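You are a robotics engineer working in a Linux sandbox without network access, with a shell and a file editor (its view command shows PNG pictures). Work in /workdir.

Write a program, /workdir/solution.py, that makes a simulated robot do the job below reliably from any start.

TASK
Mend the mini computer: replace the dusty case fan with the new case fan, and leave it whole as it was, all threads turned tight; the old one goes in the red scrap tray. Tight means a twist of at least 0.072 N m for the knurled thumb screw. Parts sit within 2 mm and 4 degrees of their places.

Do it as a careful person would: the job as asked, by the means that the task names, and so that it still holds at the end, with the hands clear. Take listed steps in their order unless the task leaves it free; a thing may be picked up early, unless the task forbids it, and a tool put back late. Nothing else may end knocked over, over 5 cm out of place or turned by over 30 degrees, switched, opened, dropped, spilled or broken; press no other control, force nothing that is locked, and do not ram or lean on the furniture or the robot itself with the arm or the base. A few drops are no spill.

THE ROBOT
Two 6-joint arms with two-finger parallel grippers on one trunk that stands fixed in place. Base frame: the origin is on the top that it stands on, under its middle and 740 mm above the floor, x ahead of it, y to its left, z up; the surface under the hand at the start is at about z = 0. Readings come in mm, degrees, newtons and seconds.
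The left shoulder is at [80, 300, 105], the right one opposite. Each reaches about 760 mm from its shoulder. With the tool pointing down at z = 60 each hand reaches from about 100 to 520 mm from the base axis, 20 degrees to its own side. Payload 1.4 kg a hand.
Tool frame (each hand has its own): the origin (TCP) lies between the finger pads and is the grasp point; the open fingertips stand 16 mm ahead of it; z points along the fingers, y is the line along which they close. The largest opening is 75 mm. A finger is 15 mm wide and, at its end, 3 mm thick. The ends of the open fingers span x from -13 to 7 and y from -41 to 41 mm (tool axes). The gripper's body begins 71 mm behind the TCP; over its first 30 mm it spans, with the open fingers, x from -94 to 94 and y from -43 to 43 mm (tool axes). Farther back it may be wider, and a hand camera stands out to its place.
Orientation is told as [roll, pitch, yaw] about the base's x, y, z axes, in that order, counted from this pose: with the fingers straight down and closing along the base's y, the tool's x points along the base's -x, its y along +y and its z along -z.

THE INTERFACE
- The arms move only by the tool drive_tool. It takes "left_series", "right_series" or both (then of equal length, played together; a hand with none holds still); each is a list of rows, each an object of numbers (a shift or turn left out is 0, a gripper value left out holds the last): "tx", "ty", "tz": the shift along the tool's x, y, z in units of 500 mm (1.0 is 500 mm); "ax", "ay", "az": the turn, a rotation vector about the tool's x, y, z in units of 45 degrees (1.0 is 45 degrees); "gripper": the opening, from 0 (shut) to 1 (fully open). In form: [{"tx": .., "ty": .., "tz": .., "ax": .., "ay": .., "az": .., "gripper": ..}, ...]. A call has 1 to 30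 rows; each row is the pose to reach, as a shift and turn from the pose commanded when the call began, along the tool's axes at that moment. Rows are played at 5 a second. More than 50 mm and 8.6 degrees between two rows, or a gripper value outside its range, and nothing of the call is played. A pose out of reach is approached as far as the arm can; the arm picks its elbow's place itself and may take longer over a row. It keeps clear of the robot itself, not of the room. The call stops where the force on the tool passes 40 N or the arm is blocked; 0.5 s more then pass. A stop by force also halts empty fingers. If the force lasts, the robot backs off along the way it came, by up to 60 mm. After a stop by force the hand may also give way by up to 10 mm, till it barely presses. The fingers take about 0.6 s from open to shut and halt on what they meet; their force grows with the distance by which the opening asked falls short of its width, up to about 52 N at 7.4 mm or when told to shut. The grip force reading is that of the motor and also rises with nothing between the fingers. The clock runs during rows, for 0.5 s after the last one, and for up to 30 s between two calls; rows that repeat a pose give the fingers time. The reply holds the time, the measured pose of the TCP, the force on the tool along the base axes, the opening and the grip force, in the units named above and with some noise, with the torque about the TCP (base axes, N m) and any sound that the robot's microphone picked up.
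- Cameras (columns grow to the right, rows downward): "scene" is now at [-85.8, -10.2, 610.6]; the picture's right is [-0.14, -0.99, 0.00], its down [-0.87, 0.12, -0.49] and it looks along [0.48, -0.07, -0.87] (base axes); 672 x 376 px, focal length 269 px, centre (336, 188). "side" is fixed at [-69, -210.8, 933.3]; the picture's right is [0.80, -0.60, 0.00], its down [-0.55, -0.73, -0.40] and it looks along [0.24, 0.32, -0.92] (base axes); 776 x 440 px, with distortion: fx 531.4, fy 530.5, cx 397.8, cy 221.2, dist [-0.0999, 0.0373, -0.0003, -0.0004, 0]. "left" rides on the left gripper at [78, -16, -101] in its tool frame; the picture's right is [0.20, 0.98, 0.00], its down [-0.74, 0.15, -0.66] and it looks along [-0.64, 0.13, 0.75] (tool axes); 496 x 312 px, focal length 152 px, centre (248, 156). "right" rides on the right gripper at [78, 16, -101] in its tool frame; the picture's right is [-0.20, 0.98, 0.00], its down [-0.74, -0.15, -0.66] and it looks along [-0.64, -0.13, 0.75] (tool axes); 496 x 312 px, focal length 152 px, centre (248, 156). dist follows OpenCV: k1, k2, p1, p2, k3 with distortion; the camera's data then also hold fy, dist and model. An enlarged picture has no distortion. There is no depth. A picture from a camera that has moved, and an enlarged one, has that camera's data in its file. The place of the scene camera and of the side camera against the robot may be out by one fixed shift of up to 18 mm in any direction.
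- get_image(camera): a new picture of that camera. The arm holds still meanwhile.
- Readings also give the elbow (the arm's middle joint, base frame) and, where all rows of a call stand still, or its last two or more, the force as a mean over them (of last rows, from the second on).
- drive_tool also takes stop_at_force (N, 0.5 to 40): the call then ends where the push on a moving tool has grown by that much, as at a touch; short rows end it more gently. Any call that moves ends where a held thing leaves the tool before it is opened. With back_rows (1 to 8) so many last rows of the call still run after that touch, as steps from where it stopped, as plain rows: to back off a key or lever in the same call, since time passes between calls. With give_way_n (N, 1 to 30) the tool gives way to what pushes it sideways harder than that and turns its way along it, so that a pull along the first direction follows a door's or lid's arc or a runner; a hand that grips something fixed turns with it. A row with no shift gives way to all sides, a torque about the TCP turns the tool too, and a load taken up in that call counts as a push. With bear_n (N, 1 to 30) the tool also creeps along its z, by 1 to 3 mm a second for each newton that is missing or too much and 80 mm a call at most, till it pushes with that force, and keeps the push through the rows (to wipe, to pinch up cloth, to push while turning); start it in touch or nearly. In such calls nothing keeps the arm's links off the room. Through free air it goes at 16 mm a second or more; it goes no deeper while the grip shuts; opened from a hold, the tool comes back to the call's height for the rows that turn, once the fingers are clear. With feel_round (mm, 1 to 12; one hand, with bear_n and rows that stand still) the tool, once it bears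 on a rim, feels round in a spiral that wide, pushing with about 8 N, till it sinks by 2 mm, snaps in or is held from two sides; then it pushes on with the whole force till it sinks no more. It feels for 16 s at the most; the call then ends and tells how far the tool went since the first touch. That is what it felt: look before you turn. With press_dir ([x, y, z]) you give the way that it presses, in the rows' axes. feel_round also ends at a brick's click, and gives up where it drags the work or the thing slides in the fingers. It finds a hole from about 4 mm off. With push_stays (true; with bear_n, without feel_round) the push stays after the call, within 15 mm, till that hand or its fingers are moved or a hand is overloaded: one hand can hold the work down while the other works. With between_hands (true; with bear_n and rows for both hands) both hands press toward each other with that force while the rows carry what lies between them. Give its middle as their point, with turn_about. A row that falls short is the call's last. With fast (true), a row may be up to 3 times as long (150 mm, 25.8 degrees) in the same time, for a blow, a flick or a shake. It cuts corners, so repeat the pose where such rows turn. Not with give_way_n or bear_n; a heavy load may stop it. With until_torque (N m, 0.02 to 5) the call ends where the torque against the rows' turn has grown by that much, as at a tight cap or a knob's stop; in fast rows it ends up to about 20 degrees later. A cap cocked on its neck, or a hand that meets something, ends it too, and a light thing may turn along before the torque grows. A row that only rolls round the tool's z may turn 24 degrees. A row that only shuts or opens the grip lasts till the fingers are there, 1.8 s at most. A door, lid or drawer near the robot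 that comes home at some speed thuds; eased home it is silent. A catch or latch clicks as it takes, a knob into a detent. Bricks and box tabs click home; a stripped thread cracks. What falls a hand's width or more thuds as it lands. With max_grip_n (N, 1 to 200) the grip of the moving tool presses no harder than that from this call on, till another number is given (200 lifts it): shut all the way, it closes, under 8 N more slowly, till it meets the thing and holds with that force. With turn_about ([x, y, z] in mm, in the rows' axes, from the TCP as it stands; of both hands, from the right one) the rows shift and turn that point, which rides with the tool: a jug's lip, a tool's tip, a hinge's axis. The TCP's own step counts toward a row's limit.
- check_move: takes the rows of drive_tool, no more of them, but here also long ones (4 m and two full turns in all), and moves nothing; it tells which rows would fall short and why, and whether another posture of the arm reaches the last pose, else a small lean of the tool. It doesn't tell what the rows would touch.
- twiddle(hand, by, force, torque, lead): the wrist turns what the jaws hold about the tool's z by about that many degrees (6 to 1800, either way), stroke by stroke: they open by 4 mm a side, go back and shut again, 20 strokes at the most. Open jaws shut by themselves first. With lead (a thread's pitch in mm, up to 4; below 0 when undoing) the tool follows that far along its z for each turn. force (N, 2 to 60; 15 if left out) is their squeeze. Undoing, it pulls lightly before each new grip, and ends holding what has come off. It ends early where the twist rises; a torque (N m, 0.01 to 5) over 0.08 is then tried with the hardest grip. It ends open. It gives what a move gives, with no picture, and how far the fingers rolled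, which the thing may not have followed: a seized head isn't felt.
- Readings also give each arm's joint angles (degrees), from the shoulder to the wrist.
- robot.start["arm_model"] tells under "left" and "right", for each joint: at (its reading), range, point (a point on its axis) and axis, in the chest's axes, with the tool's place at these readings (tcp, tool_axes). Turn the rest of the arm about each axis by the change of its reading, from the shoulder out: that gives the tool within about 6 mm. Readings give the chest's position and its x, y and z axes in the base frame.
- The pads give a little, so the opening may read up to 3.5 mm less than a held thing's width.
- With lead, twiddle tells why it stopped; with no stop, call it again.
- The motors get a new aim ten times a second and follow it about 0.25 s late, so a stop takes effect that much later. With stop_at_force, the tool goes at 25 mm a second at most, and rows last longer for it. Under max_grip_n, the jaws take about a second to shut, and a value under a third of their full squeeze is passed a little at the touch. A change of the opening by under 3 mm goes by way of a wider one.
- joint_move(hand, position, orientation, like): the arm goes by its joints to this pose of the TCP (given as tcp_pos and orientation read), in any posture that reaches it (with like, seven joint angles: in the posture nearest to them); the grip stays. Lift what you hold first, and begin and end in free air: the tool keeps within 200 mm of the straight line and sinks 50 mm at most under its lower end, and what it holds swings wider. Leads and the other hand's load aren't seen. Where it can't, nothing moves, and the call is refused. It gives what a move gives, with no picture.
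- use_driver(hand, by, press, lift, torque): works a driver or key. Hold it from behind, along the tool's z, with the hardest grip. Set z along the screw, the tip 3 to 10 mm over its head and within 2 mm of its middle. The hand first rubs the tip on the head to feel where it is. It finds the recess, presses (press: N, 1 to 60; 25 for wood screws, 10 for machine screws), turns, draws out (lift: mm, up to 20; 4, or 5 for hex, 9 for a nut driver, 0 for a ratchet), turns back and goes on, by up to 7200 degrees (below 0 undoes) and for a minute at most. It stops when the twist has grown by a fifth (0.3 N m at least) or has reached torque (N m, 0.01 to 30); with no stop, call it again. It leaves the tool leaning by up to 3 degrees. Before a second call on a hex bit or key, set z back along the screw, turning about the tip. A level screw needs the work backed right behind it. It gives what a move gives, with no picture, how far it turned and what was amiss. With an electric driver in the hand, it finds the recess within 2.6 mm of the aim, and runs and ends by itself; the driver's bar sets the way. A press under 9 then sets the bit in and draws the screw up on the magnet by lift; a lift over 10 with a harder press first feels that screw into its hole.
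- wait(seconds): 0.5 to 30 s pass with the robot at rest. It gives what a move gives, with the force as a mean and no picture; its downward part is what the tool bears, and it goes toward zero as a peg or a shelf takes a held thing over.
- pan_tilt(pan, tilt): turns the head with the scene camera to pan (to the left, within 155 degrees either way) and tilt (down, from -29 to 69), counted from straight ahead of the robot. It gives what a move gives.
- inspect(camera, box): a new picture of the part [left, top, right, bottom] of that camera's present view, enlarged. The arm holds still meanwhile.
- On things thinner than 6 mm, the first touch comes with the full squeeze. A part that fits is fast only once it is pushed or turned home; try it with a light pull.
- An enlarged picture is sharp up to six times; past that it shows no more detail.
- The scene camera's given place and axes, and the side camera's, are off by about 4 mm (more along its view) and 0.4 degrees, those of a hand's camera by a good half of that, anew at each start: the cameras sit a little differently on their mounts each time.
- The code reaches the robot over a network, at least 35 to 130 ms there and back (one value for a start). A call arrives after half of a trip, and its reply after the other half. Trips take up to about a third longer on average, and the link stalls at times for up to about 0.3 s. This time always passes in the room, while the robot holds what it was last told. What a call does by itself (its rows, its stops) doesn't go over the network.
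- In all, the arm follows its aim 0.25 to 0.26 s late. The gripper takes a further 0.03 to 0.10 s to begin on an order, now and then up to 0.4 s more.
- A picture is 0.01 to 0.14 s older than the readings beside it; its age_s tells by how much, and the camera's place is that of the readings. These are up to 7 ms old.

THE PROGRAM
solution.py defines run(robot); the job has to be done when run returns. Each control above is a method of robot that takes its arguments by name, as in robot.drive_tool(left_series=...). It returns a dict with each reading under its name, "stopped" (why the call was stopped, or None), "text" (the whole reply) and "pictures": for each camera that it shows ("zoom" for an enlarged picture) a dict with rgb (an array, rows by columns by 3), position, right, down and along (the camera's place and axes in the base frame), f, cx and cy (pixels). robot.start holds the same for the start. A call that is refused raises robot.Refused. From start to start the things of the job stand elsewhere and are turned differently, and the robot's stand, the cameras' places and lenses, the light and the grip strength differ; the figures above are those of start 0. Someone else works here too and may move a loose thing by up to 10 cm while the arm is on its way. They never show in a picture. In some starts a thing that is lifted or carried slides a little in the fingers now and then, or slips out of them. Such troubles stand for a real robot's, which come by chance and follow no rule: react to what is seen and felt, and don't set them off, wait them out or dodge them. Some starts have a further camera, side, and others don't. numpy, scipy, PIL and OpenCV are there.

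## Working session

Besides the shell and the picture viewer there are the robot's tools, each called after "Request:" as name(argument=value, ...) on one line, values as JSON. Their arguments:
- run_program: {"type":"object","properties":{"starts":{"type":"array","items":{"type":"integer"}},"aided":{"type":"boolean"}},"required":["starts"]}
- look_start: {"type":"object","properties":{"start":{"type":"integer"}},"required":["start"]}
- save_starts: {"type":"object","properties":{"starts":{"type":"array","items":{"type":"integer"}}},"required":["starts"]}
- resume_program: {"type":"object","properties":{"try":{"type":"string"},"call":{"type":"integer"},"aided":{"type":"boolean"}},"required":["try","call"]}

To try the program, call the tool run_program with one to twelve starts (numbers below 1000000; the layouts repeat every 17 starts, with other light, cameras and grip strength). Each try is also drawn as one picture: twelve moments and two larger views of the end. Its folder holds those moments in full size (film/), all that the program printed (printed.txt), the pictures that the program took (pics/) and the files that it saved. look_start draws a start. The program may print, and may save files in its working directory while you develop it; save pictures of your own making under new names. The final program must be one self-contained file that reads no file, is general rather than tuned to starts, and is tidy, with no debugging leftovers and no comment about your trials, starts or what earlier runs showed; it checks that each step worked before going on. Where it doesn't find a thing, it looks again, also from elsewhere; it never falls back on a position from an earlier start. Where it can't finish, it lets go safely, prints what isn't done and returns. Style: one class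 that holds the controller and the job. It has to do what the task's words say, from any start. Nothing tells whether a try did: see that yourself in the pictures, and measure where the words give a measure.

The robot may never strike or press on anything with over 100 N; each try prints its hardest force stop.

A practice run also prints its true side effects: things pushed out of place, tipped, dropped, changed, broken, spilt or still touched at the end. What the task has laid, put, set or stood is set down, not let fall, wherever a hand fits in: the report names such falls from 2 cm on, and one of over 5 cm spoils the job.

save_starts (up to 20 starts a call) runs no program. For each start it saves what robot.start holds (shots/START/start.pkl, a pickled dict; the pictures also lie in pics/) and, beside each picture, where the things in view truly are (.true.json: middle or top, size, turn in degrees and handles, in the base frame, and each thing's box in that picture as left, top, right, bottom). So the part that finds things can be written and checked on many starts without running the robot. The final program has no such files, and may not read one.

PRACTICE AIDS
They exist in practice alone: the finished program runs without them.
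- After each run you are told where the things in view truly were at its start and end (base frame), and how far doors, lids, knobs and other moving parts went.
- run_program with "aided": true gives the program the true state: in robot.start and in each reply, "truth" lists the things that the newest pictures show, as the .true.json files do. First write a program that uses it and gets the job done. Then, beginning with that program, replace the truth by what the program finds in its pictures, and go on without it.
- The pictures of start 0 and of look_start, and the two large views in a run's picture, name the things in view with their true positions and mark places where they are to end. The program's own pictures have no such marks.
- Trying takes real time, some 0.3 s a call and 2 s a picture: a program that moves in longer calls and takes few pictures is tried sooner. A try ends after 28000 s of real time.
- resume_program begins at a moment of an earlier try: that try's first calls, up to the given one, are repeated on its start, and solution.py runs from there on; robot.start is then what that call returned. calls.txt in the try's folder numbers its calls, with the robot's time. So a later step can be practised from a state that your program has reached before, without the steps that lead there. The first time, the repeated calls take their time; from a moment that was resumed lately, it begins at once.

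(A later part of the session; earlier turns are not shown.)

```bash
cd /workdir && wc -l src/*.py && cat src/a_geom.py src/b_models.py
```

```text
  123 src/a_geom.py
  135 src/b_models.py
  146 src/c_vis.py
  114 src/d_arm.py
  768 src/e_job.py
 1286 total
"""Replace the case fan of the mini computer.

The thumb screw is undone and rides in its hole while the lid is set aside. The drive bridge and the
air duct follow, the dusty fan goes to the scrap tray, and everything is built up again over the new fan.
The arm's readings are only a first guess: every grasp and every fit is steered by matching edge models
of the things to the hand camera's pictures. Lengths are in mm, angles in degrees, poses are 4 x 4 matrices.
"""
from types import SimpleNamespace

import cv2
import numpy as np
from numpy.linalg import inv, norm


# ---------------------------------------------------------------- poses

def rotation(vector):
    return cv2.Rodrigues(np.radians(np.asarray(vector, float)))[0]


def frame(position=(0, 0, 0), yaw=0.0, axes=None):
    pose = np.eye(4)
    pose[:3, :3] = rotation((0, 0, yaw)) if axes is None else axes
    pose[:3, 3] = position
    return pose


def squared(axes):
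    """The rotation matrix nearest to rounded axes."""
    u, _, vt = np.linalg.svd(np.asarray(axes, float))
    return u @ vt


def apply(pose, points):
    return np.asarray(points, float) @ pose[:3, :3].T + pose[:3, 3]


def moved(pose, step, pivot=None):
    """The pose shifted by step[:3] and turned by the rotation vector step[3:] about the pivot (base axes)."""
    pivot = pose[:3, 3] if pivot is None else pivot
    turn = rotation(step[3:])
    return frame(pivot + step[:3] - turn @ pivot, axes=turn) @ pose


def gap(pose, goal):
    """The step that moved() needs to bring the pose to the goal."""
    turn = cv2.Rodrigues(goal[:3, :3] @ pose[:3, :3].T)[0].ravel()
    return np.r_[goal[:3, 3] - pose[:3, 3], np.degrees(turn)]


def raised(pose, height):
    return frame((0, 0, height)) @ pose


def at_height(pose, z):
    return raised(pose, z - pose[2, 3])


def yaw_of(pose):
    """Heading of a thing, or of a hand, from its y axis."""
    return np.degrees(np.arctan2(-pose[0, 1], pose[1, 1]))


def tilt_of(pose):
    return np.degrees(np.arccos(min(1.0, abs(pose[2, 2]))))


def levelled(pose, z):
    return frame((pose[0, 3], pose[1, 3], z), yaw_of(pose))


def wrapped(angle, period=360.0):
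    return (angle + period / 2) % period - period / 2


DOWN = frame(axes=np.diag([-1.0, 1.0, -1.0]))


def hand_pose(position, yaw):
    return frame(position, yaw) @ DOWN


# ---------------------------------------------------------------- edge models
# An edge point is a row of 12 numbers: its place, the direction along the edge (seen from above, the
# face lies to the left), the colour weights that are higher on the face than beside it, and a direction
# from which the camera has to look for the edge to show (zeros: from anywhere).

def edge(start, end, tint, facing=(0, 0, 0), step=2.0):
    start, end = np.array(start, float), np.array(end, float)
    length = norm(end - start)
    count = max(2, int(length / step))
    places = start + np.outer((np.arange(count) + 0.5) / count, end - start)
    return np.c_[places, np.tile(np.r_[(end - start) / length, np.divide(tint, norm(tint)), facing], (count, 1))]


def outline(x0, x1, y0, y1, z, tint, side=0, trim=1.5, step=2.0):
    """A level rectangle; side 1 keeps the edges on the camera's side only, side -1 the others."""
    corners = np.array([(x0, y0, z), (x1, y0, z), (x1, y1, z), (x0, y1, z)], float)
    edges = []
    for start, end in zip(corners, np.roll(corners, -1, axis=0)):
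        along = (end - start) / norm(end - start)
        outward = np.array([along[1], -along[0], 0])
        edges.append(edge(start + trim * along, end - trim * along, tint, side * outward, step))
    return np.vstack(edges)


def slab(x0, x1, y0, y1, z0, z1, tint, step=2.0):
    """The silhouette of a flat box."""
    return np.vstack([outline(x0, x1, y0, y1, z1, tint, -1, step=step),
                      outline(x0, x1, y0, y1, z0, tint, 1, step=step)])


def circle(x, y, z, radius, tint, count):
    angles = (np.arange(count) + 0.5) * 2 * np.pi / count
    cos, sin = np.cos(angles), np.sin(angles)
    return np.c_[x + radius * cos, y + radius * sin, np.full(count, z), -sin, cos,
                 np.tile(np.r_[0, np.divide(tint, norm(tint)), 0, 0, 0], (count, 1))]


def corners_of(x0, x1, y0, y1, z0, z1):
    return np.array([(x, y, z) for x in (x0, x1) for y in (y0, y1) for z in (z0, z1)], float)


# ---------------------------------------------------------------- the things
# Each thing has its origin in the middle of its underside. The case's x points away from its ports.

BRIGHT, DARK = (1, 1, 1), (-1, -1, -1)
SCREW_AT = (-59.0, -59.0)      # the thumb screw's axis in the case and in the lid
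THREAD, PITCH = 4.1, 0.7       # how far it rises till it is free, and how far in one turn
LOOSE = 0.9                    # how much higher it sits in the lid when it only hangs there
TIGHT = 0.1                    # N m: the 0.072 that is asked, and a margin for the reading's noise


def thing(name, size, symmetry, looks, details=(), seat=None, entry=0, width=0, grip_z=0, grip_yaws=()):
    """`looks` are its edges against different grounds, `details` sharpen a fit that is nearly right.

    `seat` is its place in the case, and pins or a lip guide it over the last `entry` mm down to there.
    """
    leans = [moved(np.eye(4), np.array([0, 0, 0, 0, lean, 0]), np.array([0, 0, 13])) for lean in (0, -20, 20, -35, 35)]
    grips = [hand_pose((0, 0, grip_z), yaw) @ lean for lean in leans for yaw in grip_yaws]
    return SimpleNamespace(name=name, size=np.array(size, float), symmetry=symmetry, details=list(details),
                           looks=[np.vstack(look) for look in looks], seat=seat and frame(seat), entry=entry,
                           width=width, grips=grips, pose=None)


def make_case():
    edges = [circle(*SCREW_AT, 58, 5.1, BRIGHT, 24)]
    for radius, tint in ((6.2, (1, 0, 1)), (3.85, (-1, 0, -1))):
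        corners = circle(0, 0, 58, radius, tint, 12)
        corners[:, :2] += 68.8 * np.sign(corners[:, :2])
        edges += [corners, outline(*(68.8 + radius) * np.array([-1, 1, -1, 1]), 58, tint, trim=radius, step=3)]
    return thing("computer", (150, 150, 58), 360, [edges], [circle(*SCREW_AT, 58, 1.66, DARK, 12)], seat=(0, 0, 0))


def make_lid():
    far = outline(-75, 75, -75, 75, 8, (-0.3, -1, -0.3), -1, step=3)
    looks = [[far, outline(-75, 75, -75, 75, z, tint, 1, step=3)] for z, tint in ((6, (-0.3, -1, -0.3)), (8, (1, -1, 1)))]
    vents = [circle(5.27 * (i - 3.5), 5.27 * (j - 3.5), 20.4, 1.6, DARK, 4) for i in range(8) for j in range(8)]
    return thing("lid", (150, 150, 8), 360, looks, vents,
                 seat=(0, 0, 52), entry=8, width=48, grip_z=28, grip_yaws=(0, 90))


def make_screw():
    looks = [[circle(0, 0, 23.8, 8.2, BRIGHT, 48)], [circle(0, 0, 25, 7.4, BRIGHT, 48)]]
    return thing("thumb screw", (16.5, 16.5, 25), 0, looks,
                 seat=(*SCREW_AT, 50), entry=8, width=16, grip_z=32, grip_yaws=range(0, 360, 30))


def make_bridge():
    edges = [outline(-11.5, 11.5, -40.7, 40.7, 3.6, (1, 1, -2), 1, step=3),
             outline(-11.7, 11.7, -40, 40, 13, (1, 1, -2), -1, step=3),
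             slab(-19.1, 19.1, -64.1, 64.1, 0.4, 3.4, (-1, -1, 2), step=3)]
    holes = [circle(0, y, 3.4, 2.3, (0.3, 0, -1), 10) for y in (-56, 56)]
    return thing("drive bridge", (38, 128, 13.5), 180, [edges], holes,
                 seat=(-12, 0, 42.5), entry=8, width=24, grip_z=22.5, grip_yaws=(90, 270))


def make_duct():
    arrow = [(11.6, -4.8), (31.5, -4.8), (31.5, -12.6), (48.1, 0), (31.5, 12.6), (31.5, 4.8), (11.6, 4.8)]
    edges = [outline(-57.2, 57.2, -27, 27, 10, (1, 0, 0), step=3), circle(-30.2, 0, 10, 17.7, (-1, 0, 0), 40)]
    edges += [edge((*a, 10), (*b, 10), (0, 0.5, 1), step=3) for a, b in zip(arrow, arrow[1:] + arrow[:1])]
    holes = [circle(-30.2 + d, -d, 10, 2.0, (-1, 0, 0), 10) for d in (-20, 20)]
    return thing("air duct", (115, 54, 10), 360, [edges], holes,
                 seat=(8.2, 12, 30), entry=8, width=54, grip_z=19.5, grip_yaws=(0, 180))


def make_fan(name, looks):
    holes = [circle(x, y, 10, 1.8, DARK, 8) for x in (-20, 20) for y in (-20, 20)]
    return thing(name, (50, 50, 10), 90, looks, holes,
                 seat=(-22, 12, 20), entry=18, width=50, grip_z=19.5, grip_yaws=(0, 90, 180, 270))


def make_old_fan():
    wheel = [circle(0, 0, 10, 23, DARK, 40), circle(0, 0, 9.2, 10.45, BRIGHT, 24)]
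    return make_fan("dusty fan", [wheel + [outline(-25, 25, -25, 25, 10, (0, 1, 0.3))],
                                  wheel + [slab(-25, 25, -25, 25, 0, 10, (-1, -0.3, -0.7))]])


def make_new_fan():
    hub = [circle(0, 0, 9.9, 8, (-1, -0.3, 0.3), 32), circle(0, 0, 9.2, 10.45, BRIGHT, 24)]
    return make_fan("new fan", [hub + [slab(-25, 25, -25, 25, 0, 10, DARK)],
                                hub + [outline(-25, 25, -25, 25, 10, (1, -0.5, 1))]])


def make_tray():
    edges = [outline(-49, 49, -59, 59, z, (1, -0.6, 0), side, trim=9, step=3) for z, side in ((29.4, -1), (1, 1))]
    return thing("scrap tray", (100, 120, 30), 180, [edges])


def finger_edges(opening):
    """The outline of the open fingers as the hand's camera sees it, in the tool frame."""
    inner = [(-29.3, 0, -15.8), (-17.9, 0, 0.64), (-5.46, 0, 14.2), (5.5, 0, 14.2)]
    tip = [(5.56, 1.2, 14.2), (5.56, 2.2, 14.2)]
    outer = [(5.23, 3.3, 11.7), (5.16, 7.71, -12.32), (5.34, 16.43, -33.8)]
    edges = []
    for side in (1, -1):
        for line, step in ((inner, 1.5), (tip, 0.25), (outer, 1.5)):
            line = ((np.array(line) + (0, opening / 2, 0)) * (1, side, 1))[::-side]
            edges += [edge(a, b, DARK, step=step) for a, b in zip(line, line[1:])]
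    return np.vstack(edges)


def finger_hulls(opening):
    """Convex bodies that cover the fingers and the gripper, in the tool frame."""
    sections = [(15, -6, 3.5), (-12, -27, 8), (-70, -67, 33)]
    hulls = [corners_of(-94, 30, -70, 70, -100, -71)]
    for side in (1, -1):
        rings = [[(x, side * (opening / 2 + y), z) for x in (back, 6) for y in (0, thick)] for z, back, thick in sections]
        hulls += [np.array(a + b) for a, b in zip(rings, rings[1:])]
    return hulls


def hull_of(item, pose, margin=0.0):
    x, y = item.size[:2] / 2 + margin
    return apply(pose, corners_of(-x, x, -y, y, 0, item.size[2]))


def walls_between(case, eye, point):
    """Those walls of the case that stand between an eye and a point."""
    sides = [case.pose @ frame(yaw=yaw) for yaw in (0, 90, 180, 270)]
    return [apply(side, corners_of(72.5, 75, -72, 72, 0, 58)) for side in sides
            if np.prod(apply(inv(side), [eye, point])[:, 0] - 74) < 0]


def footprint(item, margin=6):
    x, y = item.size[:2] / 2 + margin
    return np.array([(a, b, 0) for a in np.linspace(-x, x, 13) for b in np.linspace(-y, y, 13)])


def alike(item, pose):
    """The poses that cannot be told from this one."""
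    return [pose @ frame(yaw=yaw) for yaw in range(0, 360, item.symmetry or 30)]


def nearest(poses, other):
    return min(poses, key=lambda pose: norm(gap(pose, other)))
```

```bash
cd /workdir && cat src/c_vis.py src/d_arm.py
```

```text
# ---------------------------------------------------------------- pictures

def make_view(picture, pose=None):
    """A picture with its camera; `hidden` marks the pixels where something stands in the way."""
    if pose is None:
        pose = frame(picture["position"], axes=squared(np.c_[picture["right"], picture["down"], picture["along"]]))
    rgb = np.asarray(picture["rgb"])
    smooth = cv2.GaussianBlur(16 * np.sqrt(rgb.astype(np.float32) + 8), (0, 0), 0.9)
    return SimpleNamespace(rgb=rgb, smooth=smooth, pose=pose, f=picture["f"],
                           centre=np.array([picture["cx"], picture["cy"]]) - 0.5,
                           hidden=np.zeros(rgb.shape[:2], np.uint8))


def project(view, points):
    local = (np.asarray(points, float) - view.pose[:3, 3]) @ view.pose[:3, :3]
    return view.centre + view.f * local[..., :2] / np.maximum(local[..., 2:], 1.0)


def behind(view, hulls, margin=2):
    """The same view with these convex bodies (lists of corners) marked as standing in the way."""
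    hidden = view.hidden.copy()
    for hull in hulls:
        polygon = cv2.convexHull(np.clip(project(view, hull), -9000, 9000).round().astype(np.int32))
        cv2.fillConvexPoly(hidden, polygon, 1)
        cv2.polylines(hidden, [polygon], True, 1, 2 * margin)
    return SimpleNamespace(**{**vars(view), "hidden": hidden})


def in_sight(view, pixels):
    rows, columns = view.hidden.shape
    u, v = np.rint(pixels[..., 0]).astype(int), np.rint(pixels[..., 1]).astype(int)
    inside = (u > 2) & (u < columns - 3) & (v > 2) & (v < rows - 3)
    return inside & (view.hidden[np.clip(v, 0, rows - 1), np.clip(u, 0, columns - 1)] == 0)


def facing(view, pose, edges):
    eye = apply(inv(pose), view.pose[:3, 3])
    return edges[((eye - edges[:, :3]) * edges[:, 9:]).sum(axis=1) >= 0]


def in_picture(view, pose, edges):
    """Pixels of the edge points, and the unit steps across the edges toward their faces."""
    pixels = project(view, apply(pose, edges[:, :3]))
    along = project(view, apply(pose, edges[:, :3] + 0.1 * edges[:, 3:6])) - pixels
    along /= norm(along, axis=1, keepdims=True) + 1e-9
    return pixels, np.c_[along[:, 1], -along[:, 0]]


def match_edges(view, pose, edges, reach):
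    """For each edge point in sight, the best step of the right colour within `reach` pixels across it."""
    edges = facing(view, pose, edges)
    pixels, across = in_picture(view, pose, edges)
    seen = in_sight(view, pixels)
    edges, pixels, across = edges[seen], pixels[seen], across[seen]
    if not len(edges):
        return edges[:, :3], pixels, across, np.zeros(0)
    offsets = np.arange(-reach - 4, reach + 5.0)
    profile = 0
    for aside in (-1.5, 0, 1.5):
        at = (pixels + aside * across[:, ::-1] * (1, -1))[:, None] + across[:, None] * offsets[:, None]
        colours = cv2.remap(view.smooth, at.astype(np.float32), None, cv2.INTER_LINEAR,
                            borderMode=cv2.BORDER_REPLICATE)
        profile = profile + np.einsum("ijk,ik->ij", colours, edges[:, 6:9]) / 3
    slope = (profile[:, 2:] - profile[:, :-2]) / 2
    before, here, after = slope[:, 2:-4], slope[:, 3:-3], slope[:, 4:-2]
    sharp = here - np.maximum(np.maximum(slope[:, :-6], slope[:, 6:]), 0)    # the slope of a shadow does not count
    offsets = offsets[4:-4]
    merit = np.sqrt(np.clip(sharp, 0, 20)) * (here > before) * (here >= after) * np.exp(-0.7 * (offsets / reach) ** 2)
    best = np.arange(len(edges)), merit.argmax(axis=1)
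    bend = np.minimum(before[best] - 2 * here[best] + after[best], -1e-6)
    found = offsets[best[1]] + np.clip(0.5 * (before[best] - after[best]) / bend, -0.5, 0.5)
    strength = np.clip((sharp[best] - 0.5) / 2, 0, 1) * (merit[best] > 0)
    return edges[:, :3], pixels + across * found[:, None], across, strength


def refine(view, guess, edges, spread, reaches, pose):
    """Fit a model's pose to the picture. `spread` tells how far the guess may be off, per axis."""
    stiffness = 1 / np.square(np.asarray(spread, float))
    for reach in reaches:
        places, pixels, across, strength = match_edges(view, pose, edges, reach)
        for _ in range(3):
            points = apply(pose, places)
            local = (points - view.pose[:3, 3]) @ view.pose[:3, :3]
            depth = np.maximum(local[:, 2:], 1.0)
            pull = view.f / depth * np.c_[across, -(across * local[:, :2] / depth).sum(axis=1)] @ view.pose[:3, :3].T
            slopes = np.c_[pull, np.radians(np.cross(points - pose[:3, 3], pull))]
            misses = ((project(view, points) - pixels) * across).sum(axis=1)
            weights = strength / (1 + (misses / (0.45 * reach)) ** 2) ** 2
            normal = slopes.T @ (slopes * weights[:, None]) + np.diag(stiffness)
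            pose = moved(pose, -np.linalg.solve(normal, slopes.T @ (weights * misses) + stiffness * gap(guess, pose)))
    hits = float((strength * np.exp(-0.5 * misses ** 2)).sum())
    least = (0.25 if spread[0] < 20 else 0.6) * len(facing(view, pose, edges))    # a wide search has to see more
    return SimpleNamespace(pose=pose, edges=edges, hits=hits, doubt=inv(normal), share=hits / max(len(misses), least))


def sweep(view, guess, edges, radius, turns, cell, count):
    """The most promising poses among shifts and turns of the guess within its own plane."""
    edges = edges[::max(1, len(edges) // 110)]
    shifts = int(radius / cell) + 1
    margin = int(norm(edges[:, :2], axis=1).max() / cell) + 3
    x, y = cell * (np.indices((2 * (shifts + margin) + 1,) * 2) - shifts - margin)
    scale = view.f / norm(guess[:3, 3] - view.pose[:3, 3])
    blurred = cv2.GaussianBlur(view.smooth, (0, 0), max(0.3, 0.35 * cell * scale))
    blurred -= cv2.GaussianBlur(view.smooth, (0, 0), max(2.5, 2 * cell * scale))
    plans = {}
    for z, *tint in np.unique(edges[:, [2, 6, 7, 8]], axis=0):
        pixels = project(view, apply(guess, np.dstack([x, y, np.full(x.shape, z)])))
        plan = cv2.remap(blurred, pixels.astype(np.float32), None, cv2.INTER_LINEAR) @ np.float32(tint)
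        plans[(z, *tint)] = np.where(in_sight(view, pixels), plan, np.float32("nan"))
    size = 2 * shifts + 1
    scores = np.zeros((len(turns), size, size), np.float32)
    for score, turn in zip(scores, turns):
        for row in facing(view, guess @ frame(yaw=turn), edges):
            inward = np.array([-row[4], row[3], 0]) * cell
            (a, b, _), (c, d, _) = np.rint(apply(frame(yaw=turn), row[:3] + [inward, -inward]) / cell).astype(int) + margin
            plan = plans[tuple(row[[2, 6, 7, 8]])]
            score += np.nan_to_num(np.clip(plan[a:a + size, b:b + size] - plan[c:c + size, d:d + size], -4, 12))
    poses = []
    for _ in range(count):
        k, i, j = np.unravel_index(scores.argmax(), scores.shape)
        poses.append(guess @ frame((cell * (i - shifts), cell * (j - shifts), 0), turns[k]))
        scores[max(0, k - 2):k + 3, max(0, i - 2):i + 3, max(0, j - 2):j + 3] = -np.inf
    return poses


def find(view, item, guess, radius, turn, height, tilt):
    """The best fit of a thing about a guess that may be off by this much sideways, in yaw, in height and in tilt."""
    cell = float(np.clip(radius / 8, 1.5, 3.0))
    turn = min(turn, item.symmetry / 2)
    turns = np.linspace(-turn, turn, 2 * int(np.radians(turn) * item.size.max() / (4 * cell)) + 3)
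    spread = (radius, radius, height, tilt, tilt, turn + 0.1)
    wide = int(np.clip((cell + height / 2) * view.f / norm(guess[:3, 3] - view.pose[:3, 3]) + 2, 4, 16))
    fits = []
    for edges in item.looks:
        starts = [guess]
        for z in (0, -1.5 * height, 1.5 * height):
            starts += sweep(view, raised(guess, z), edges, radius, turns, cell, 2 if radius < 10 else 4)
        roughs = sorted((refine(view, guess, edges, spread, reaches, start) for start in starts
                         for reaches in ((wide, (wide + 3) // 2, 3, 2), (4, 3, 2))), key=lambda fit: -fit.hits)
        poses = [fit.pose for fit in roughs]
        poses = [pose for k, pose in enumerate(poses) if all(norm(gap(pose, better)) > 1 for better in poses[:k])]
        for pose in poses[:3] + [refine(view, guess, edges, spread, (2,), guess).pose]:
            fits.append(refine(view, guess, np.vstack([edges] + item.details), spread, (3, 2, 2), pose))
    return max(fits, key=lambda fit: fit.hits)


# ---------------------------------------------------------------- the arms

JOINTS = [0, 1, 3, 4, 5, 6]    # the readings list one joint that these arms lack
FRICTION = np.array([0.06, 0.2, 0.11, 0.3, 0.44, 0.47])    # how far each motor stays behind its aim
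PLAY = np.array([0.14, 0.06, 0.02, 0.06, 0.08, 0.05])      # how far each link stays behind its motor
BEND = 3                       # the joint that bends the wrist down
WRIST = (-44, 0, -131)         # the last joint in the tool frame
HOVER, ALOFT = 106.0, 185.0    # heights of the TCP: just over the computer, and over all that stands about


def read_pose(readings, side):
    roll, pitch, yaw = readings[side + "_orientation"]
    axes = rotation((0, 0, yaw)) @ rotation((0, pitch, 0)) @ rotation((roll, 0, 0))
    return frame(readings[side + "_tcp_pos"], axes=axes) @ DOWN


def read_joints(readings, side):
    return np.array(readings[side + "_joint angles"], float)[JOINTS]


def make_arm(start, side):
    model = start["arm_model"][side]
    zero, limits, points, axes = (np.array(model[key], float)[JOINTS] for key in ("at", "range", "point", "axis"))
    chest = frame(start["chest position"], axes=squared(np.transpose(start["chest axes"])))
    return SimpleNamespace(side=side, outward=1 if side == "left" else -1, zero=zero, limits=limits, points=points,
                           axes=axes / norm(axes, axis=1, keepdims=True), chest=chest, base=apply(chest, points[0]),
                           tool=frame(model["tcp"], axes=squared(np.transpose(model["tool_axes"]))),
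                           aim=read_pose(start, side), links=read_joints(start, side), lead=np.zeros(6),
                           mount=inv(read_pose(start, side)) @ make_view(start["pictures"][side]).pose,
                           due=None, held=None, in_hand=None)


def chain(arm, joints):
    """The tool's pose at these joint angles, and how one degree of each joint shifts and turns it."""
    pose, points, axes = arm.chest, [], []
    for point, axis, angle in zip(arm.points, arm.axes, joints - arm.zero):
        points.append(apply(pose, point))
        axes.append(pose[:3, :3] @ axis)
        turn = rotation(axis * angle)
        pose = pose @ frame(point - turn @ point, axes=turn)
    pose = pose @ arm.tool
    return pose, np.c_[np.radians(np.cross(axes, pose[:3, 3] - points)), axes].T


def solve(arm, goal, joints, most=np.inf):
    """The joint angles, near the given ones, for the goal. Past the `most` that the wrist bends, the hand leans."""
    weights = np.diag([1, 1, 1, 0.01, 0.01, 0.01])
    for _ in range(25):
        pose, slopes = chain(arm, joints)
        give = inv(slopes.T @ weights @ slopes + 1e-5 * np.eye(6))
        change = give @ slopes.T @ weights @ gap(pose, goal)
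        change -= give[BEND] / give[BEND, BEND] * max(joints[BEND] + change[BEND] - most, 0)
        joints = joints + change / max(1.0, abs(change).max() / 25)
        if abs(change).max() < 0.05:
            break
    return joints


def bearing(arm, point):
    """Distance and direction of a point from the arm's base."""
    x, y = point[:2] - arm.base[:2]
    return np.hypot(x, y), np.degrees(np.arctan2(y, x))


def around(arm, reach, direction, z, roll=0.0):
    """A hand pose told from the arm's base."""
    return hand_pose(apply(frame((*arm.base[:2], z), direction), (reach, 0, 0)), direction + roll)


def aloft(arm, direction, roll=0.0):
    """A hand pose above all that stands on the table; the angles count toward the arm's own side."""
    return around(arm, 235, direction * arm.outward, ALOFT, roll * arm.outward)


def strain(arm, pose):
    """Near 0 where the arm works at ease, past 1 toward the ends of its range and close to the trunk."""
    reach, direction = bearing(arm, apply(pose, WRIST))
    roll = wrapped(yaw_of(pose) - direction)
    return sum(part ** 6 for part in ((reach - 320) / 120, roll / 100, direction / 115, 125 / norm(pose[:2, 3])))


def straight(start, goal, step, turn=6.0):
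    way = gap(start, goal)
    count = int(max(norm(way[:3]) / step, norm(way[3:]) / turn)) + 1
    return [moved(start, way * (k + 1) / count) for k in range(count)]


def filled(poses, step, turn):
    """The way through these poses, from the first on, in steps no longer than these."""
    return [pose for start, goal in zip(poses, poses[1:]) for pose in straight(start, goal, step, turn)]


def across_table(arm, start, goal):
    """The hand's track on the table: straight, but it keeps off the arm's own base and turns as the wrist can."""
    (near, first), (far, last) = bearing(arm, start[:3, 3]), bearing(arm, goal[:3, 3])
    rolls = wrapped(yaw_of(start) - first), wrapped(yaw_of(goal) - last)
    count = int(max(norm(gap(start, goal)[:3]) / 18, abs(last - first) / 5, abs(rolls[1] - rolls[0]) / 6)) + 2
    line = np.array([bearing(arm, point) for point in np.linspace(start[:3, 3], goal[:3, 3], count)])
    reaches = np.maximum(line[:, 0], np.minimum(np.linspace(near, far, count), 230))
    track = [around(arm, reach, direction, 0, roll)
             for reach, direction, roll in zip(reaches, np.linspace(first, last, count), np.linspace(*rolls, count))]
    leans = [gap(np.eye(4), inv(track[k]) @ at_height(pose, 0)) for k, pose in ((0, start), (-1, goal))]
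    return [upright @ moved(np.eye(4), lean) for upright, lean in zip(track, np.linspace(*leans, count))]


def rows_for(start, aims):
    rows, turn = [], np.zeros(3)
    for aim in aims:
        step = gap(np.eye(4), inv(start) @ aim)
        turn = step[3:] * (1 - 360 / norm(step[3:]) if norm(step[3:] - turn) > 180 else 1)
        rows.append(dict(zip(("tx", "ty", "tz", "ax", "ay", "az"), np.r_[step[:3] / 500, turn / 45].tolist())))
    return rows
```

```bash
cd /workdir && sed -n 1,420p src/e_job.py
```

```text
# ---------------------------------------------------------------- the job

FAIR, SURE = 0.6, 0.8          # shares of a model's edges found in the picture
CELL = 4.0                     # size of a square of the table's map
TABLE = np.dstack([*np.mgrid[-120:600:CELL, -680:680:CELL], np.zeros((180, 340))])
LEVEL = [frame((0, 0, z)) for z in (0, 26, 52)]    # the ways in which a thing may lie
ASLANT = [frame((0, 0, 35), axes=rotation(turn)) for turn in ((28, 0, 0), (-28, 0, 0), (0, 28, 0), (0, -28, 0))]
SLOTS = {"left": slice(0, 6), "right": slice(6, 12), "scene": slice(12, 18), "case": slice(18, 21)}


def lookup(heights, points):
    i, j = np.rint((points[:, :2] - TABLE[0, 0, :2]) / CELL).astype(int).T
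    return heights[np.clip(i, 0, TABLE.shape[0] - 1), np.clip(j, 0, TABLE.shape[1] - 1)]


def under(item, margin, pose=None):
    """The squares of the map that a thing covers."""
    local = apply(inv(levelled(item.pose if pose is None else pose, 0)), TABLE)
    return (abs(local) < item.size / 2 + margin)[..., :2].all(axis=2)


class FanSwap:
    """Steers the arms by sight and does the job. A step that fails raises RuntimeError."""

    def __init__(self, robot):
        self.robot = robot
        self.now = dict(robot.start)
        self.arms = {side: make_arm(robot.start, side) for side in ("left", "right")}
        self.lenses = {name: make_view(robot.start["pictures"][name]) for name in ("left", "right", "scene")}
        self.case, self.lid, self.screw, self.tray = make_case(), make_lid(), make_screw(), make_tray()
        self.bridge, self.duct, self.old_fan, self.new_fan = make_bridge(), make_duct(), make_old_fan(), make_new_fan()
        self.top = self.lid        # what shows where the computer is: its lid or its open case
        self.heights = self.tops = TABLE[..., 2]    # maps of the table, with the case hollow and with it full
        self.tried = []            # the holds tried in this step
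        # A Kalman filter over the arms' joint errors, the scene camera's error and the case's x, y and yaw.
        self.state = np.zeros(21)
        self.doubt = np.diag(np.square([1.8, 1.5, 1.5, 2, 2.5, 2.5] * 2 + [10, 10, 10, 0.4, 0.4, 0.4, 999, 999, 999.0]))

    # ------------------------------------------------------------ moving

    def tool(self, arm):
        """Where the hand truly is, as far as known."""
        return chain(arm, arm.links + self.state[SLOTS[arm.side]])[0]

    def opening(self, arm):
        return self.now[arm.side + "_opening"]

    def aims_for(self, arm, poses):
        """What to command for these true poses, each joint led by its friction and play; and the last joints and lead."""
        errors, slack = self.state[SLOTS[arm.side]], FRICTION + PLAY
        joints, lead, aims = arm.links, arm.lead, []
        for pose in poses:
            wanted = solve(arm, pose, joints + errors, arm.limits[BEND, 1] - 3 + errors[BEND]) - errors
            joints, lead = wanted, np.clip(lead + 4 * (wanted - joints), -slack, slack)
            aims.append(chain(arm, joints + lead)[0])
        return aims, joints, lead

    def play(self, arm, rows, **options):
        self.now.update(self.robot.drive_tool(**{arm.side + "_series": rows}, **options))
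        motors = solve(arm, read_pose(self.now, arm.side), read_joints(self.now, arm.side))
        arm.links = np.clip(arm.links, motors - PLAY, motors + PLAY)

    def drive(self, arm, poses, settle=4, **options):
        """Take the hand through the poses; tells why it was stopped, if it was."""
        aims, arm.due, arm.lead = self.aims_for(arm, poses)
        aims = filled([arm.aim] + aims, 48, 8.4) + aims[-1:] * settle
        for first in range(0, len(aims), 30):
            self.play(arm, rows_for(arm.aim, aims[first:first + 30]), **options)
            arm.aim = aims[first:first + 30][-1]
            if self.now["stopped"] or "out of reach" in self.now["text"]:
                arm.aim, arm.lead = read_pose(self.now, arm.side), np.zeros(6)
                return self.now["stopped"] or "out of reach"
        return None

    def fly(self, arm, poses):
        """Move through free air; part of what the hand misses is taken into account from now on."""
        stopped = self.drive(arm, poses)
        miss = gap(chain(arm, arm.due)[0], chain(arm, arm.links)[0])
        if not stopped:
            arm.aim = moved(arm.aim, miss if norm(miss) > 6 else 0.4 * miss)
        if stopped or norm(miss) > 20:
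            raise RuntimeError(f"the {arm.side} arm did not arrive: {stopped or 'it fell short'}")

    def glide(self, arm, goal):
        self.fly(arm, straight(self.tool(arm), goal, 12))

    def feel(self, arm, goal):
        """Move up or down in short, slow stages; tells whether something held the hand back."""
        poses = straight(self.tool(arm), goal, 2)
        for stage in (poses[first:first + 3] for first in range(0, len(poses), 3)):
            if self.drive(arm, stage, 1, stop_at_force=22) or self.tool(arm)[2, 3] > max(stage[-1][2, 3], goal[2, 3]) + 3.2:
                return True
        return False

    def nudge(self, arm, shift):
        """Shift the command a little, with each joint's lead left as it is: the steadiest way to creep on."""
        rows, arm.aim = rows_for(arm.aim, [frame(shift) @ arm.aim] * 2), frame(shift) @ arm.aim
        self.play(arm, rows)

    def way(self, arm, start, goal, item=None, in_hand=None):
        """The hand's way to the goal or to above it. A carried item keeps low, just clear of what is under it."""
        poses, points = across_table(arm, start, goal), np.vstack(finger_hulls(60))
        lowest, end = max(start[2, 3], goal[2, 3], HOVER), [at_height(goal, max(goal[2, 3], HOVER))]
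        if item:
            points = np.vstack([points, apply(in_hand, footprint(item))])
            lowest, end = 40 + inv(in_hand)[2, 3], []
        levels = np.array([(lookup(self.tops, apply(pose, points)) + 12 - apply(pose, points)[:, 2]).max()
                           for pose in poses])
        rows_apart = abs(np.arange(len(poses))[:, None] - np.arange(len(poses)))
        levels = (levels - 12 * np.maximum(rows_apart - 2, 0)).max(axis=1)
        return [at_height(pose, max(level, lowest)) for pose, level in zip(poses, levels)] + end

    def travel(self, arm, goal):
        way = self.way(arm, self.tool(arm), goal, arm.held, arm.in_hand)
        self.fly(arm, filled([self.tool(arm), way[0]] + way, 24, 7.5))

    def can_move(self, arm, poses):
        poses = self.way(arm, self.tool(arm), poses[0])[::8] + poses
        aims, joints, _ = self.aims_for(arm, poses[:29] + poses[-1:])
        if norm(gap(chain(arm, joints + self.state[SLOTS[arm.side]])[0], poses[-1])) > 2:
            return False
        return "fall short" not in self.robot.check_move(**{arm.side + "_series": rows_for(arm.aim, aims)})["text"]

    def rest(self, arm):
        """Swing the arm out to its side, out of the scene camera's view of the table."""
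        goal = around(arm, 330, 92 * arm.outward, ALOFT)
        if norm(gap(self.tool(arm), goal)) > 30:
            self.travel(arm, goal)

    def open_to(self, arm, opening):
        self.play(arm, [{"gripper": min(opening / 75, 1.0)}] * 2)

    def pinch(self, arm, item, force):
        self.play(arm, [{"gripper": 0.0}] * 2, max_grip_n=force)
        return self.grips(arm, item)

    def grips(self, arm, item):
        return abs(self.opening(arm) - item.width) < 3.5

    # ------------------------------------------------------------ seeing

    def view(self, camera, points=None):
        """A new picture, enlarged about the points; `slopes` tell how the filter's errors move its `pivot`."""
        lens, arm, errors = self.lenses[camera], self.arms.get(camera), self.state[SLOTS[camera]]
        if arm:
            pivot, slopes = chain(arm, arm.links + errors)
            pose, hulls = pivot @ arm.mount, [apply(pivot, hull) for hull in finger_hulls(self.opening(arm))]
        else:
            pose = pivot = moved(lens.pose, errors)
            slopes, hulls = np.eye(6), []
        size = np.array(lens.hidden.shape[::-1], float)
        low, high = np.zeros(2), size
        if points is not None:
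            pixels = np.clip(project(SimpleNamespace(**{**vars(lens), "pose": pose}), points), 0, size)
            low, high = pixels.min(axis=0), pixels.max(axis=0)
        half = size / 2 * np.clip(((high - low) / size).max(), 1 / 6, 1)
        middle = np.clip((low + high) / 2, half, size - half)
        picture = self.robot.inspect(camera=camera, box=np.r_[middle - half, middle + half].tolist())["pictures"]["zoom"]
        view = behind(make_view(picture, pose), hulls)
        view.camera, view.pivot, view.slopes = camera, pivot[:3, 3], slopes
        return view

    def learn(self, view, fit):
        """Feed a sight of the computer to the filter, and correct the view and the fit by what it has learnt."""
        own, (x, y, yaw) = SLOTS[view.camera], self.state[SLOTS["case"]]
        miss = gap(fit.pose, frame((x, y, 0), yaw) @ self.top.seat)
        slopes = np.zeros((6, len(self.state)))
        slopes[:, own] = view.slopes
        slopes[:3] += np.radians(np.cross(slopes[3:].T, fit.pose[:3, 3] - view.pivot)).T
        slopes[[0, 1, 5], SLOTS["case"]] = -np.eye(3)
        noise = fit.doubt + np.diag(np.square([0.6, 0.6, 0.6, 0.3, 0.3, 0.2])) * (1 + min(norm(miss) / 12, 2) ** 2)
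        self.loosen(view.camera, 0.03 if view.camera in self.arms else 0)
        for slid in (0.05, 3, 100):
            doubt = self.doubt + np.diag([0] * 18 + [slid ** 2] * 3)
            spread = slopes @ doubt @ slopes.T + noise
            if miss @ np.linalg.solve(spread, miss) < 40:
                gain = doubt @ slopes.T @ inv(spread)
                self.state, self.doubt = self.state + gain @ miss, doubt - gain @ spread @ gain.T
                step = view.slopes @ (gain @ miss)[own]
                view.pose, fit.pose = moved(view.pose, step, view.pivot), moved(fit.pose, step, view.pivot)
                return
        self.loosen(view.camera, 0.3)

    def loosen(self, slot, amount):
        """Tell the filter that these values may have changed by about so much."""
        self.doubt[SLOTS[slot], SLOTS[slot]] += amount ** 2 * np.eye(len(self.state[SLOTS[slot]]))

    def clear_sight(self, camera, item, pose, margin):
        """A view of a thing at this pose, with what stands in its way marked."""
        arm, view = self.arms.get(camera), self.view(camera, hull_of(item, pose, margin))
        if arm and arm.held and arm.held is not item:
            view = behind(view, [hull_of(arm.held, self.tool(arm) @ arm.in_hand)])
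        if item is not self.case and item is not self.lid:
            view = behind(view, walls_between(self.case, view.pose[:3, 3], pose[:3, 3]))
        return view

    def sight(self, camera, item, leeways):
        """Fit a thing near where it was last seen, with growing leeway; gives the view, or None if it isn't there."""
        guess, sights = levelled(item.pose, item.pose[2, 3]) if item is self.top else item.pose, []
        for leeway in leeways:
            view = self.clear_sight(camera, item, guess, 6 + 6 * leeway)
            sights.append((find(view, item, guess, *leeway * np.array([6, 2, 2.5, 1.2])), view))
            if sights[-1][0].share > SURE:
                break
        fit, view = max(sights, key=lambda sight: sight[0].share)
        if fit.share < FAIR:
            return None
        if item is self.top:
            self.learn(view, fit)
            self.case.pose = fit.pose @ inv(item.seat)
        item.pose = fit.pose
        return view

    def look(self, camera, item, leeways=(1, 3)):
        view = self.sight(camera, item, leeways)
        if not view:
            raise RuntimeError(f"the {item.name} is not where it was")
        return view

    def outlooks(self):
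        """Wide views of the table: the scene camera's first, then the hands' from several places."""
        yield self.view("scene")
        for arm in self.arms.values():
            for direction in (30, -20, -60):
                self.travel(arm, aloft(arm, direction))
                yield self.view(arm.side)
            self.rest(arm)

    def candidates(self, outlook, item):
        """Fits of a thing in one patch of the table after another, outward from where it was; each with its view."""
        rivals = [other for other in (self.case, self.old_fan, self.new_fan)
                  if other is not item and other.size[0] == item.size[0]]
        middle, lies = ((250, 0), LEVEL) if item.pose is None else (item.pose[:2, 3], LEVEL + ASLANT)
        for shift in sorted(np.mgrid[-200:201:200, -400:401:200].reshape(2, -1).T, key=norm):
            patch = frame((*(middle + shift), 0))
            if in_sight(outlook, project(outlook, apply(patch, corners_of(-60, 60, -60, 60, 0, 0)))).any():
                view = self.view(outlook.camera, hull_of(item, patch, 130))
                rough = max((find(view, item, patch @ lie, 110, 180, 6, 6) for lie in lies), key=lambda fit: fit.share)
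                view = self.clear_sight(outlook.camera, item, rough.pose, 25)
                fit, *others = [find(view, each, rough.pose, 20, 10, 12, 10) for each in [item] + rivals]
                if -25 < fit.pose[2, 3] < 85 and all(fit.share > other.share for other in others):
                    yield fit, view

    def search(self, item):
        for outlook in self.outlooks():
            best = 0.7
            for fit, view in self.candidates(outlook, item):
                if fit.share > best:
                    best, item.pose = fit.share, self.oriented(view, fit.pose) if item is self.lid else fit.pose
                if best > SURE:
                    break
            if best > 0.7:
                return self.clear_view()
        raise RuntimeError(f"the {item.name} cannot be found")

    def locate(self, item):
        """Find a thing with the scene camera, wherever it has got to."""
        if item.pose is None or not self.sight("scene", item, (1.5, 4)):
            self.search(item)
            if item is self.top:
                self.state[SLOTS["case"]] = *item.pose[:2, 3], yaw_of(item.pose)
                self.loosen("case", 100)
                self.look("scene", item)

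    def oriented(self, view, lid_pose):
        """The lid's outline is square: the thumb screw tells which corner is which."""
        turned = [lid_pose @ frame(yaw=yaw) for yaw in (0, 90, 180, 270)]
        heads = [apply(pose @ inv(self.lid.seat) @ self.screw.seat, footprint(self.screw, 0) + (0, 0, 14)) for pose in turned]
        pixels = project(view, heads).astype(np.float32)
        return turned[cv2.remap(view.smooth, pixels, None, cv2.INTER_LINEAR).std(axis=(1, 2)).argmax()]

    def clear_view(self):
        for arm in self.arms.values():
            self.rest(arm)

    def covered(self):
        return norm(gap(self.case.pose, self.lid.pose)[:2]) < 140

    def survey(self):
        self.clear_view()
        self.locate(self.lid)
        if not self.covered():
            self.locate(self.case)
        self.locate(self.tray)

    def map_table(self, item=None):
        """How high things may stand on the table, the item left out: what shows against the bare mat is free."""
        view = self.view("scene")
        colours = np.log(view.smooth)
        pixels = project(view, TABLE[45:120:5, 60:-60:5])
        samples = np.array([colours[int(v), int(u)] for u, v in pixels[in_sight(view, pixels)]])
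        colours -= samples[(norm(samples[:, None] - samples, axis=2) < 0.05).sum(axis=1).argmax()]
        shade = colours.mean(axis=2)
        bare = (norm(colours - shade[..., None], axis=2) < 0.045) & (abs(shade) < 0.25)
        if item:
            bare |= behind(view, [hull_of(item, item.pose, 6)]).hidden > behind(view, [hull_of(self.case, self.case.pose)]).hidden
        view.hidden = cv2.morphologyEx(np.uint8(~bare), cv2.MORPH_CLOSE, np.ones((3, 3)))
        covered = [~in_sight(view, project(view, TABLE + (0, 0, z))) for z in range(0, 140, 10)]
        heights = 10.0 * np.logical_and.accumulate(covered).sum(axis=0)
        beyond = TABLE[..., 0] - self.case.pose[0, 3] - 80
        backdrop = cv2.blur(np.float32((heights > 100) & (beyond > 0)), (15, 15)) > 0.6
        backdrop = (cv2.dilate(np.uint8(backdrop), np.ones((13, 13))) > 0) & (beyond > 0)
        heights[backdrop] = 1.6 * beyond[backdrop]    # the leaflet behind the computer leans back
        heights[under(self.case, 45) & (heights > 60)] = 60
        for box, floor in ((self.case, 15), (self.tray, 4)):
            heights[under(box, 7)] = box.size[2]
            heights[under(box, -9)] = floor
        heights[under(self.duct, -8, self.case.pose @ self.duct.seat)] = 27    # the heat sink
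        self.heights = heights
        self.tops = np.where(under(self.case, 0), self.case.size[2], heights)

    # ------------------------------------------------------------ getting ready

    def wake(self, arm):
        """Lift the hand clear, and find from its own fingers how its camera truly sits."""
        self.glide(arm, at_height(self.tool(arm), ALOFT))
        self.open_to(arm, 75)
        edges, brightest = finger_edges(self.opening(arm)), 0
        for direction, roll in ((-20, 0), (-45, -40), (-45, -70), (0, 40), (40, 0), (70, 40)):
            self.travel(arm, aloft(arm, direction, roll))
            view = self.view(arm.side, apply(self.tool(arm), corners_of(-35, 12, -58, 58, -25, 20)))
            view.smooth = brightest = np.maximum(brightest, view.smooth)
            view.pose, view.hidden = arm.mount, 0 * view.hidden
            fit = max((refine(view, np.eye(4), edges, (3, 3, 3, 0.01, 0.01, 0.01), (14, 10, 7, 5, 3, 2, 2), frame((x, y, 0)))
                       for x in (-3, 0, 3) for y in (-3, 0, 3)), key=lambda fit: fit.hits)
            if fit.share > SURE:
                break
        if fit.share < FAIR:
            raise RuntimeError(f"the {arm.side} camera does not show its fingers")
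        arm.mount = inv(fit.pose) @ arm.mount
        self.rest(arm)

    def calibrate(self, arm):
        """Look at the computer from several sides, so that the filter learns the arm's errors."""
        reach, direction = bearing(arm, self.case.pose[:3, 3])
        reach = min(reach - 20, 350)
        for back, z, roll, leeway in ((20, 130, 0, 5), (0, 115, -75, 2), (0, 115, 75, 2), (80, 150, 0, 2)):
            self.travel(arm, around(arm, reach - back, direction + roll / 15, z, roll))
            self.look(arm.side, self.top, (leeway, 7))
        self.rest(arm)

    # ------------------------------------------------------------ choosing grasps and places

    def crowding(self, item, hand):
        """How badly the open fingers, and far less the gripper above them, would meet other things."""
        depths = []
        for hull in finger_hulls(item.width + 12):
            points = apply(hand, np.linspace(hull[:4], hull[4:], 12).reshape(-1, 3))
            depths.append(np.clip(lookup(self.heights, points) - np.maximum(points[:, 2], 5), 0, 20).max())
        return 0.15 * depths[0] + 0.7 * max(depths[1:])

    def holds(self, item):
        """The ways in which a hand can take the item, with their cost; those already tried cost more."""
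        for arm in self.arms.values():
            for grip in item.grips:
                hand = item.pose @ grip
                cost = strain(arm, hand) + self.crowding(item, hand) + tilt_of(grip) / 5
                cost += 3 * sum(arm is one and grip is other for one, other in self.tried)
                if cost < 35 and self.can_move(arm, [raised(hand, -6)]):
                    yield cost, arm, grip

    def plan(self, item, holds, goals):
        """The arm, grip and goal with which the item is moved most easily."""
        options = [(cost + strain(arm, goal @ grip) + norm(gap(item.pose, goal)) / 300, arm, grip, goal)
                   for cost, arm, grip in holds for goal in goals]
        least, best = 45, None
        for cost, arm, grip, goal in sorted(options, key=lambda option: option[0]):
            if cost < least and cost + self.crowding(item, goal @ grip) < least:
                way = self.way(arm, item.pose @ grip, goal @ grip, item, inv(grip))
                cost += self.crowding(item, goal @ grip) + max(pose[2, 3] - HOVER for pose in way + [at_height(goal, HOVER)]) / 20
                if cost < least and self.can_move(arm, way[::2] + [raised(goal @ grip, -12)]):
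                    least, best = cost - 0.1, (arm, grip, goal)
        if not best:
            raise RuntimeError(f"no hand can take the {item.name} to its place")
        return best

    def free_places(self, item):
        """Poses on the bare table with room all round."""
        places = []
        for yaw in (0, 90):
            room = (abs(rotation((0, 0, yaw)) @ item.size)[:2] + (36 if item is self.lid else 50)) / CELL
            taken = cv2.dilate(self.heights, np.ones(room.astype(int) | 1), borderValue=1)
            for point in TABLE[::4, ::4][taken[::4, ::4] == 0]:
                places += [frame(point, yaw), frame(point, yaw + 180)]
        return places

    # ------------------------------------------------------------ handling the parts

    def see_held(self, arm):
        """Measure how the thing lies in the fingers now; gives how far it has swung between them."""
        item, before = arm.held, arm.in_hand
        item.pose = self.tool(arm) @ before
        if not self.grips(arm, item):
            raise RuntimeError(f"the {item.name} has slipped out of the fingers")
        self.look(arm.side, item, (1, 3, 8))
        arm.in_hand = inv(self.tool(arm)) @ item.pose
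        return abs(gap(before, arm.in_hand)[4])

    def pick(self, arm, item, grip):
        """Line the hand up by sight, grip the thing and draw it gently off its pins."""
        self.tried.append((arm, grip))
        self.open_to(arm, item.width + 11)
        self.travel(arm, item.pose @ grip)
        self.look(arm.side, item, (2, 5))
        for _ in range(5):
            self.glide(arm, item.pose @ raised(grip, 14))
            self.look(arm.side, item)
            if norm(gap(self.tool(arm), item.pose @ raised(grip, 14)) * (1, 1, 1, 0.5, 0.5, 1)) < 2:
                break
        self.feel(arm, item.pose @ grip)
        if norm(gap(self.tool(arm), item.pose @ grip)) > 4 or not self.pinch(arm, item, 25):
            raise RuntimeError(f"the fingers did not get the {item.name}")
        arm.held, arm.in_hand, taken_at = item, inv(self.tool(arm)) @ item.pose, self.tool(arm)
        self.loosen("case", 2)
        top, self.top = self.top, self.case
        if self.feel(arm, raised(taken_at, item.entry + 3.5)) or self.see_held(arm) > 3 and item is top:
            self.feel(arm, taken_at)
            self.let_go(arm)
            self.top = top
            raise RuntimeError(f"the {item.name} does not come up freely")
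```

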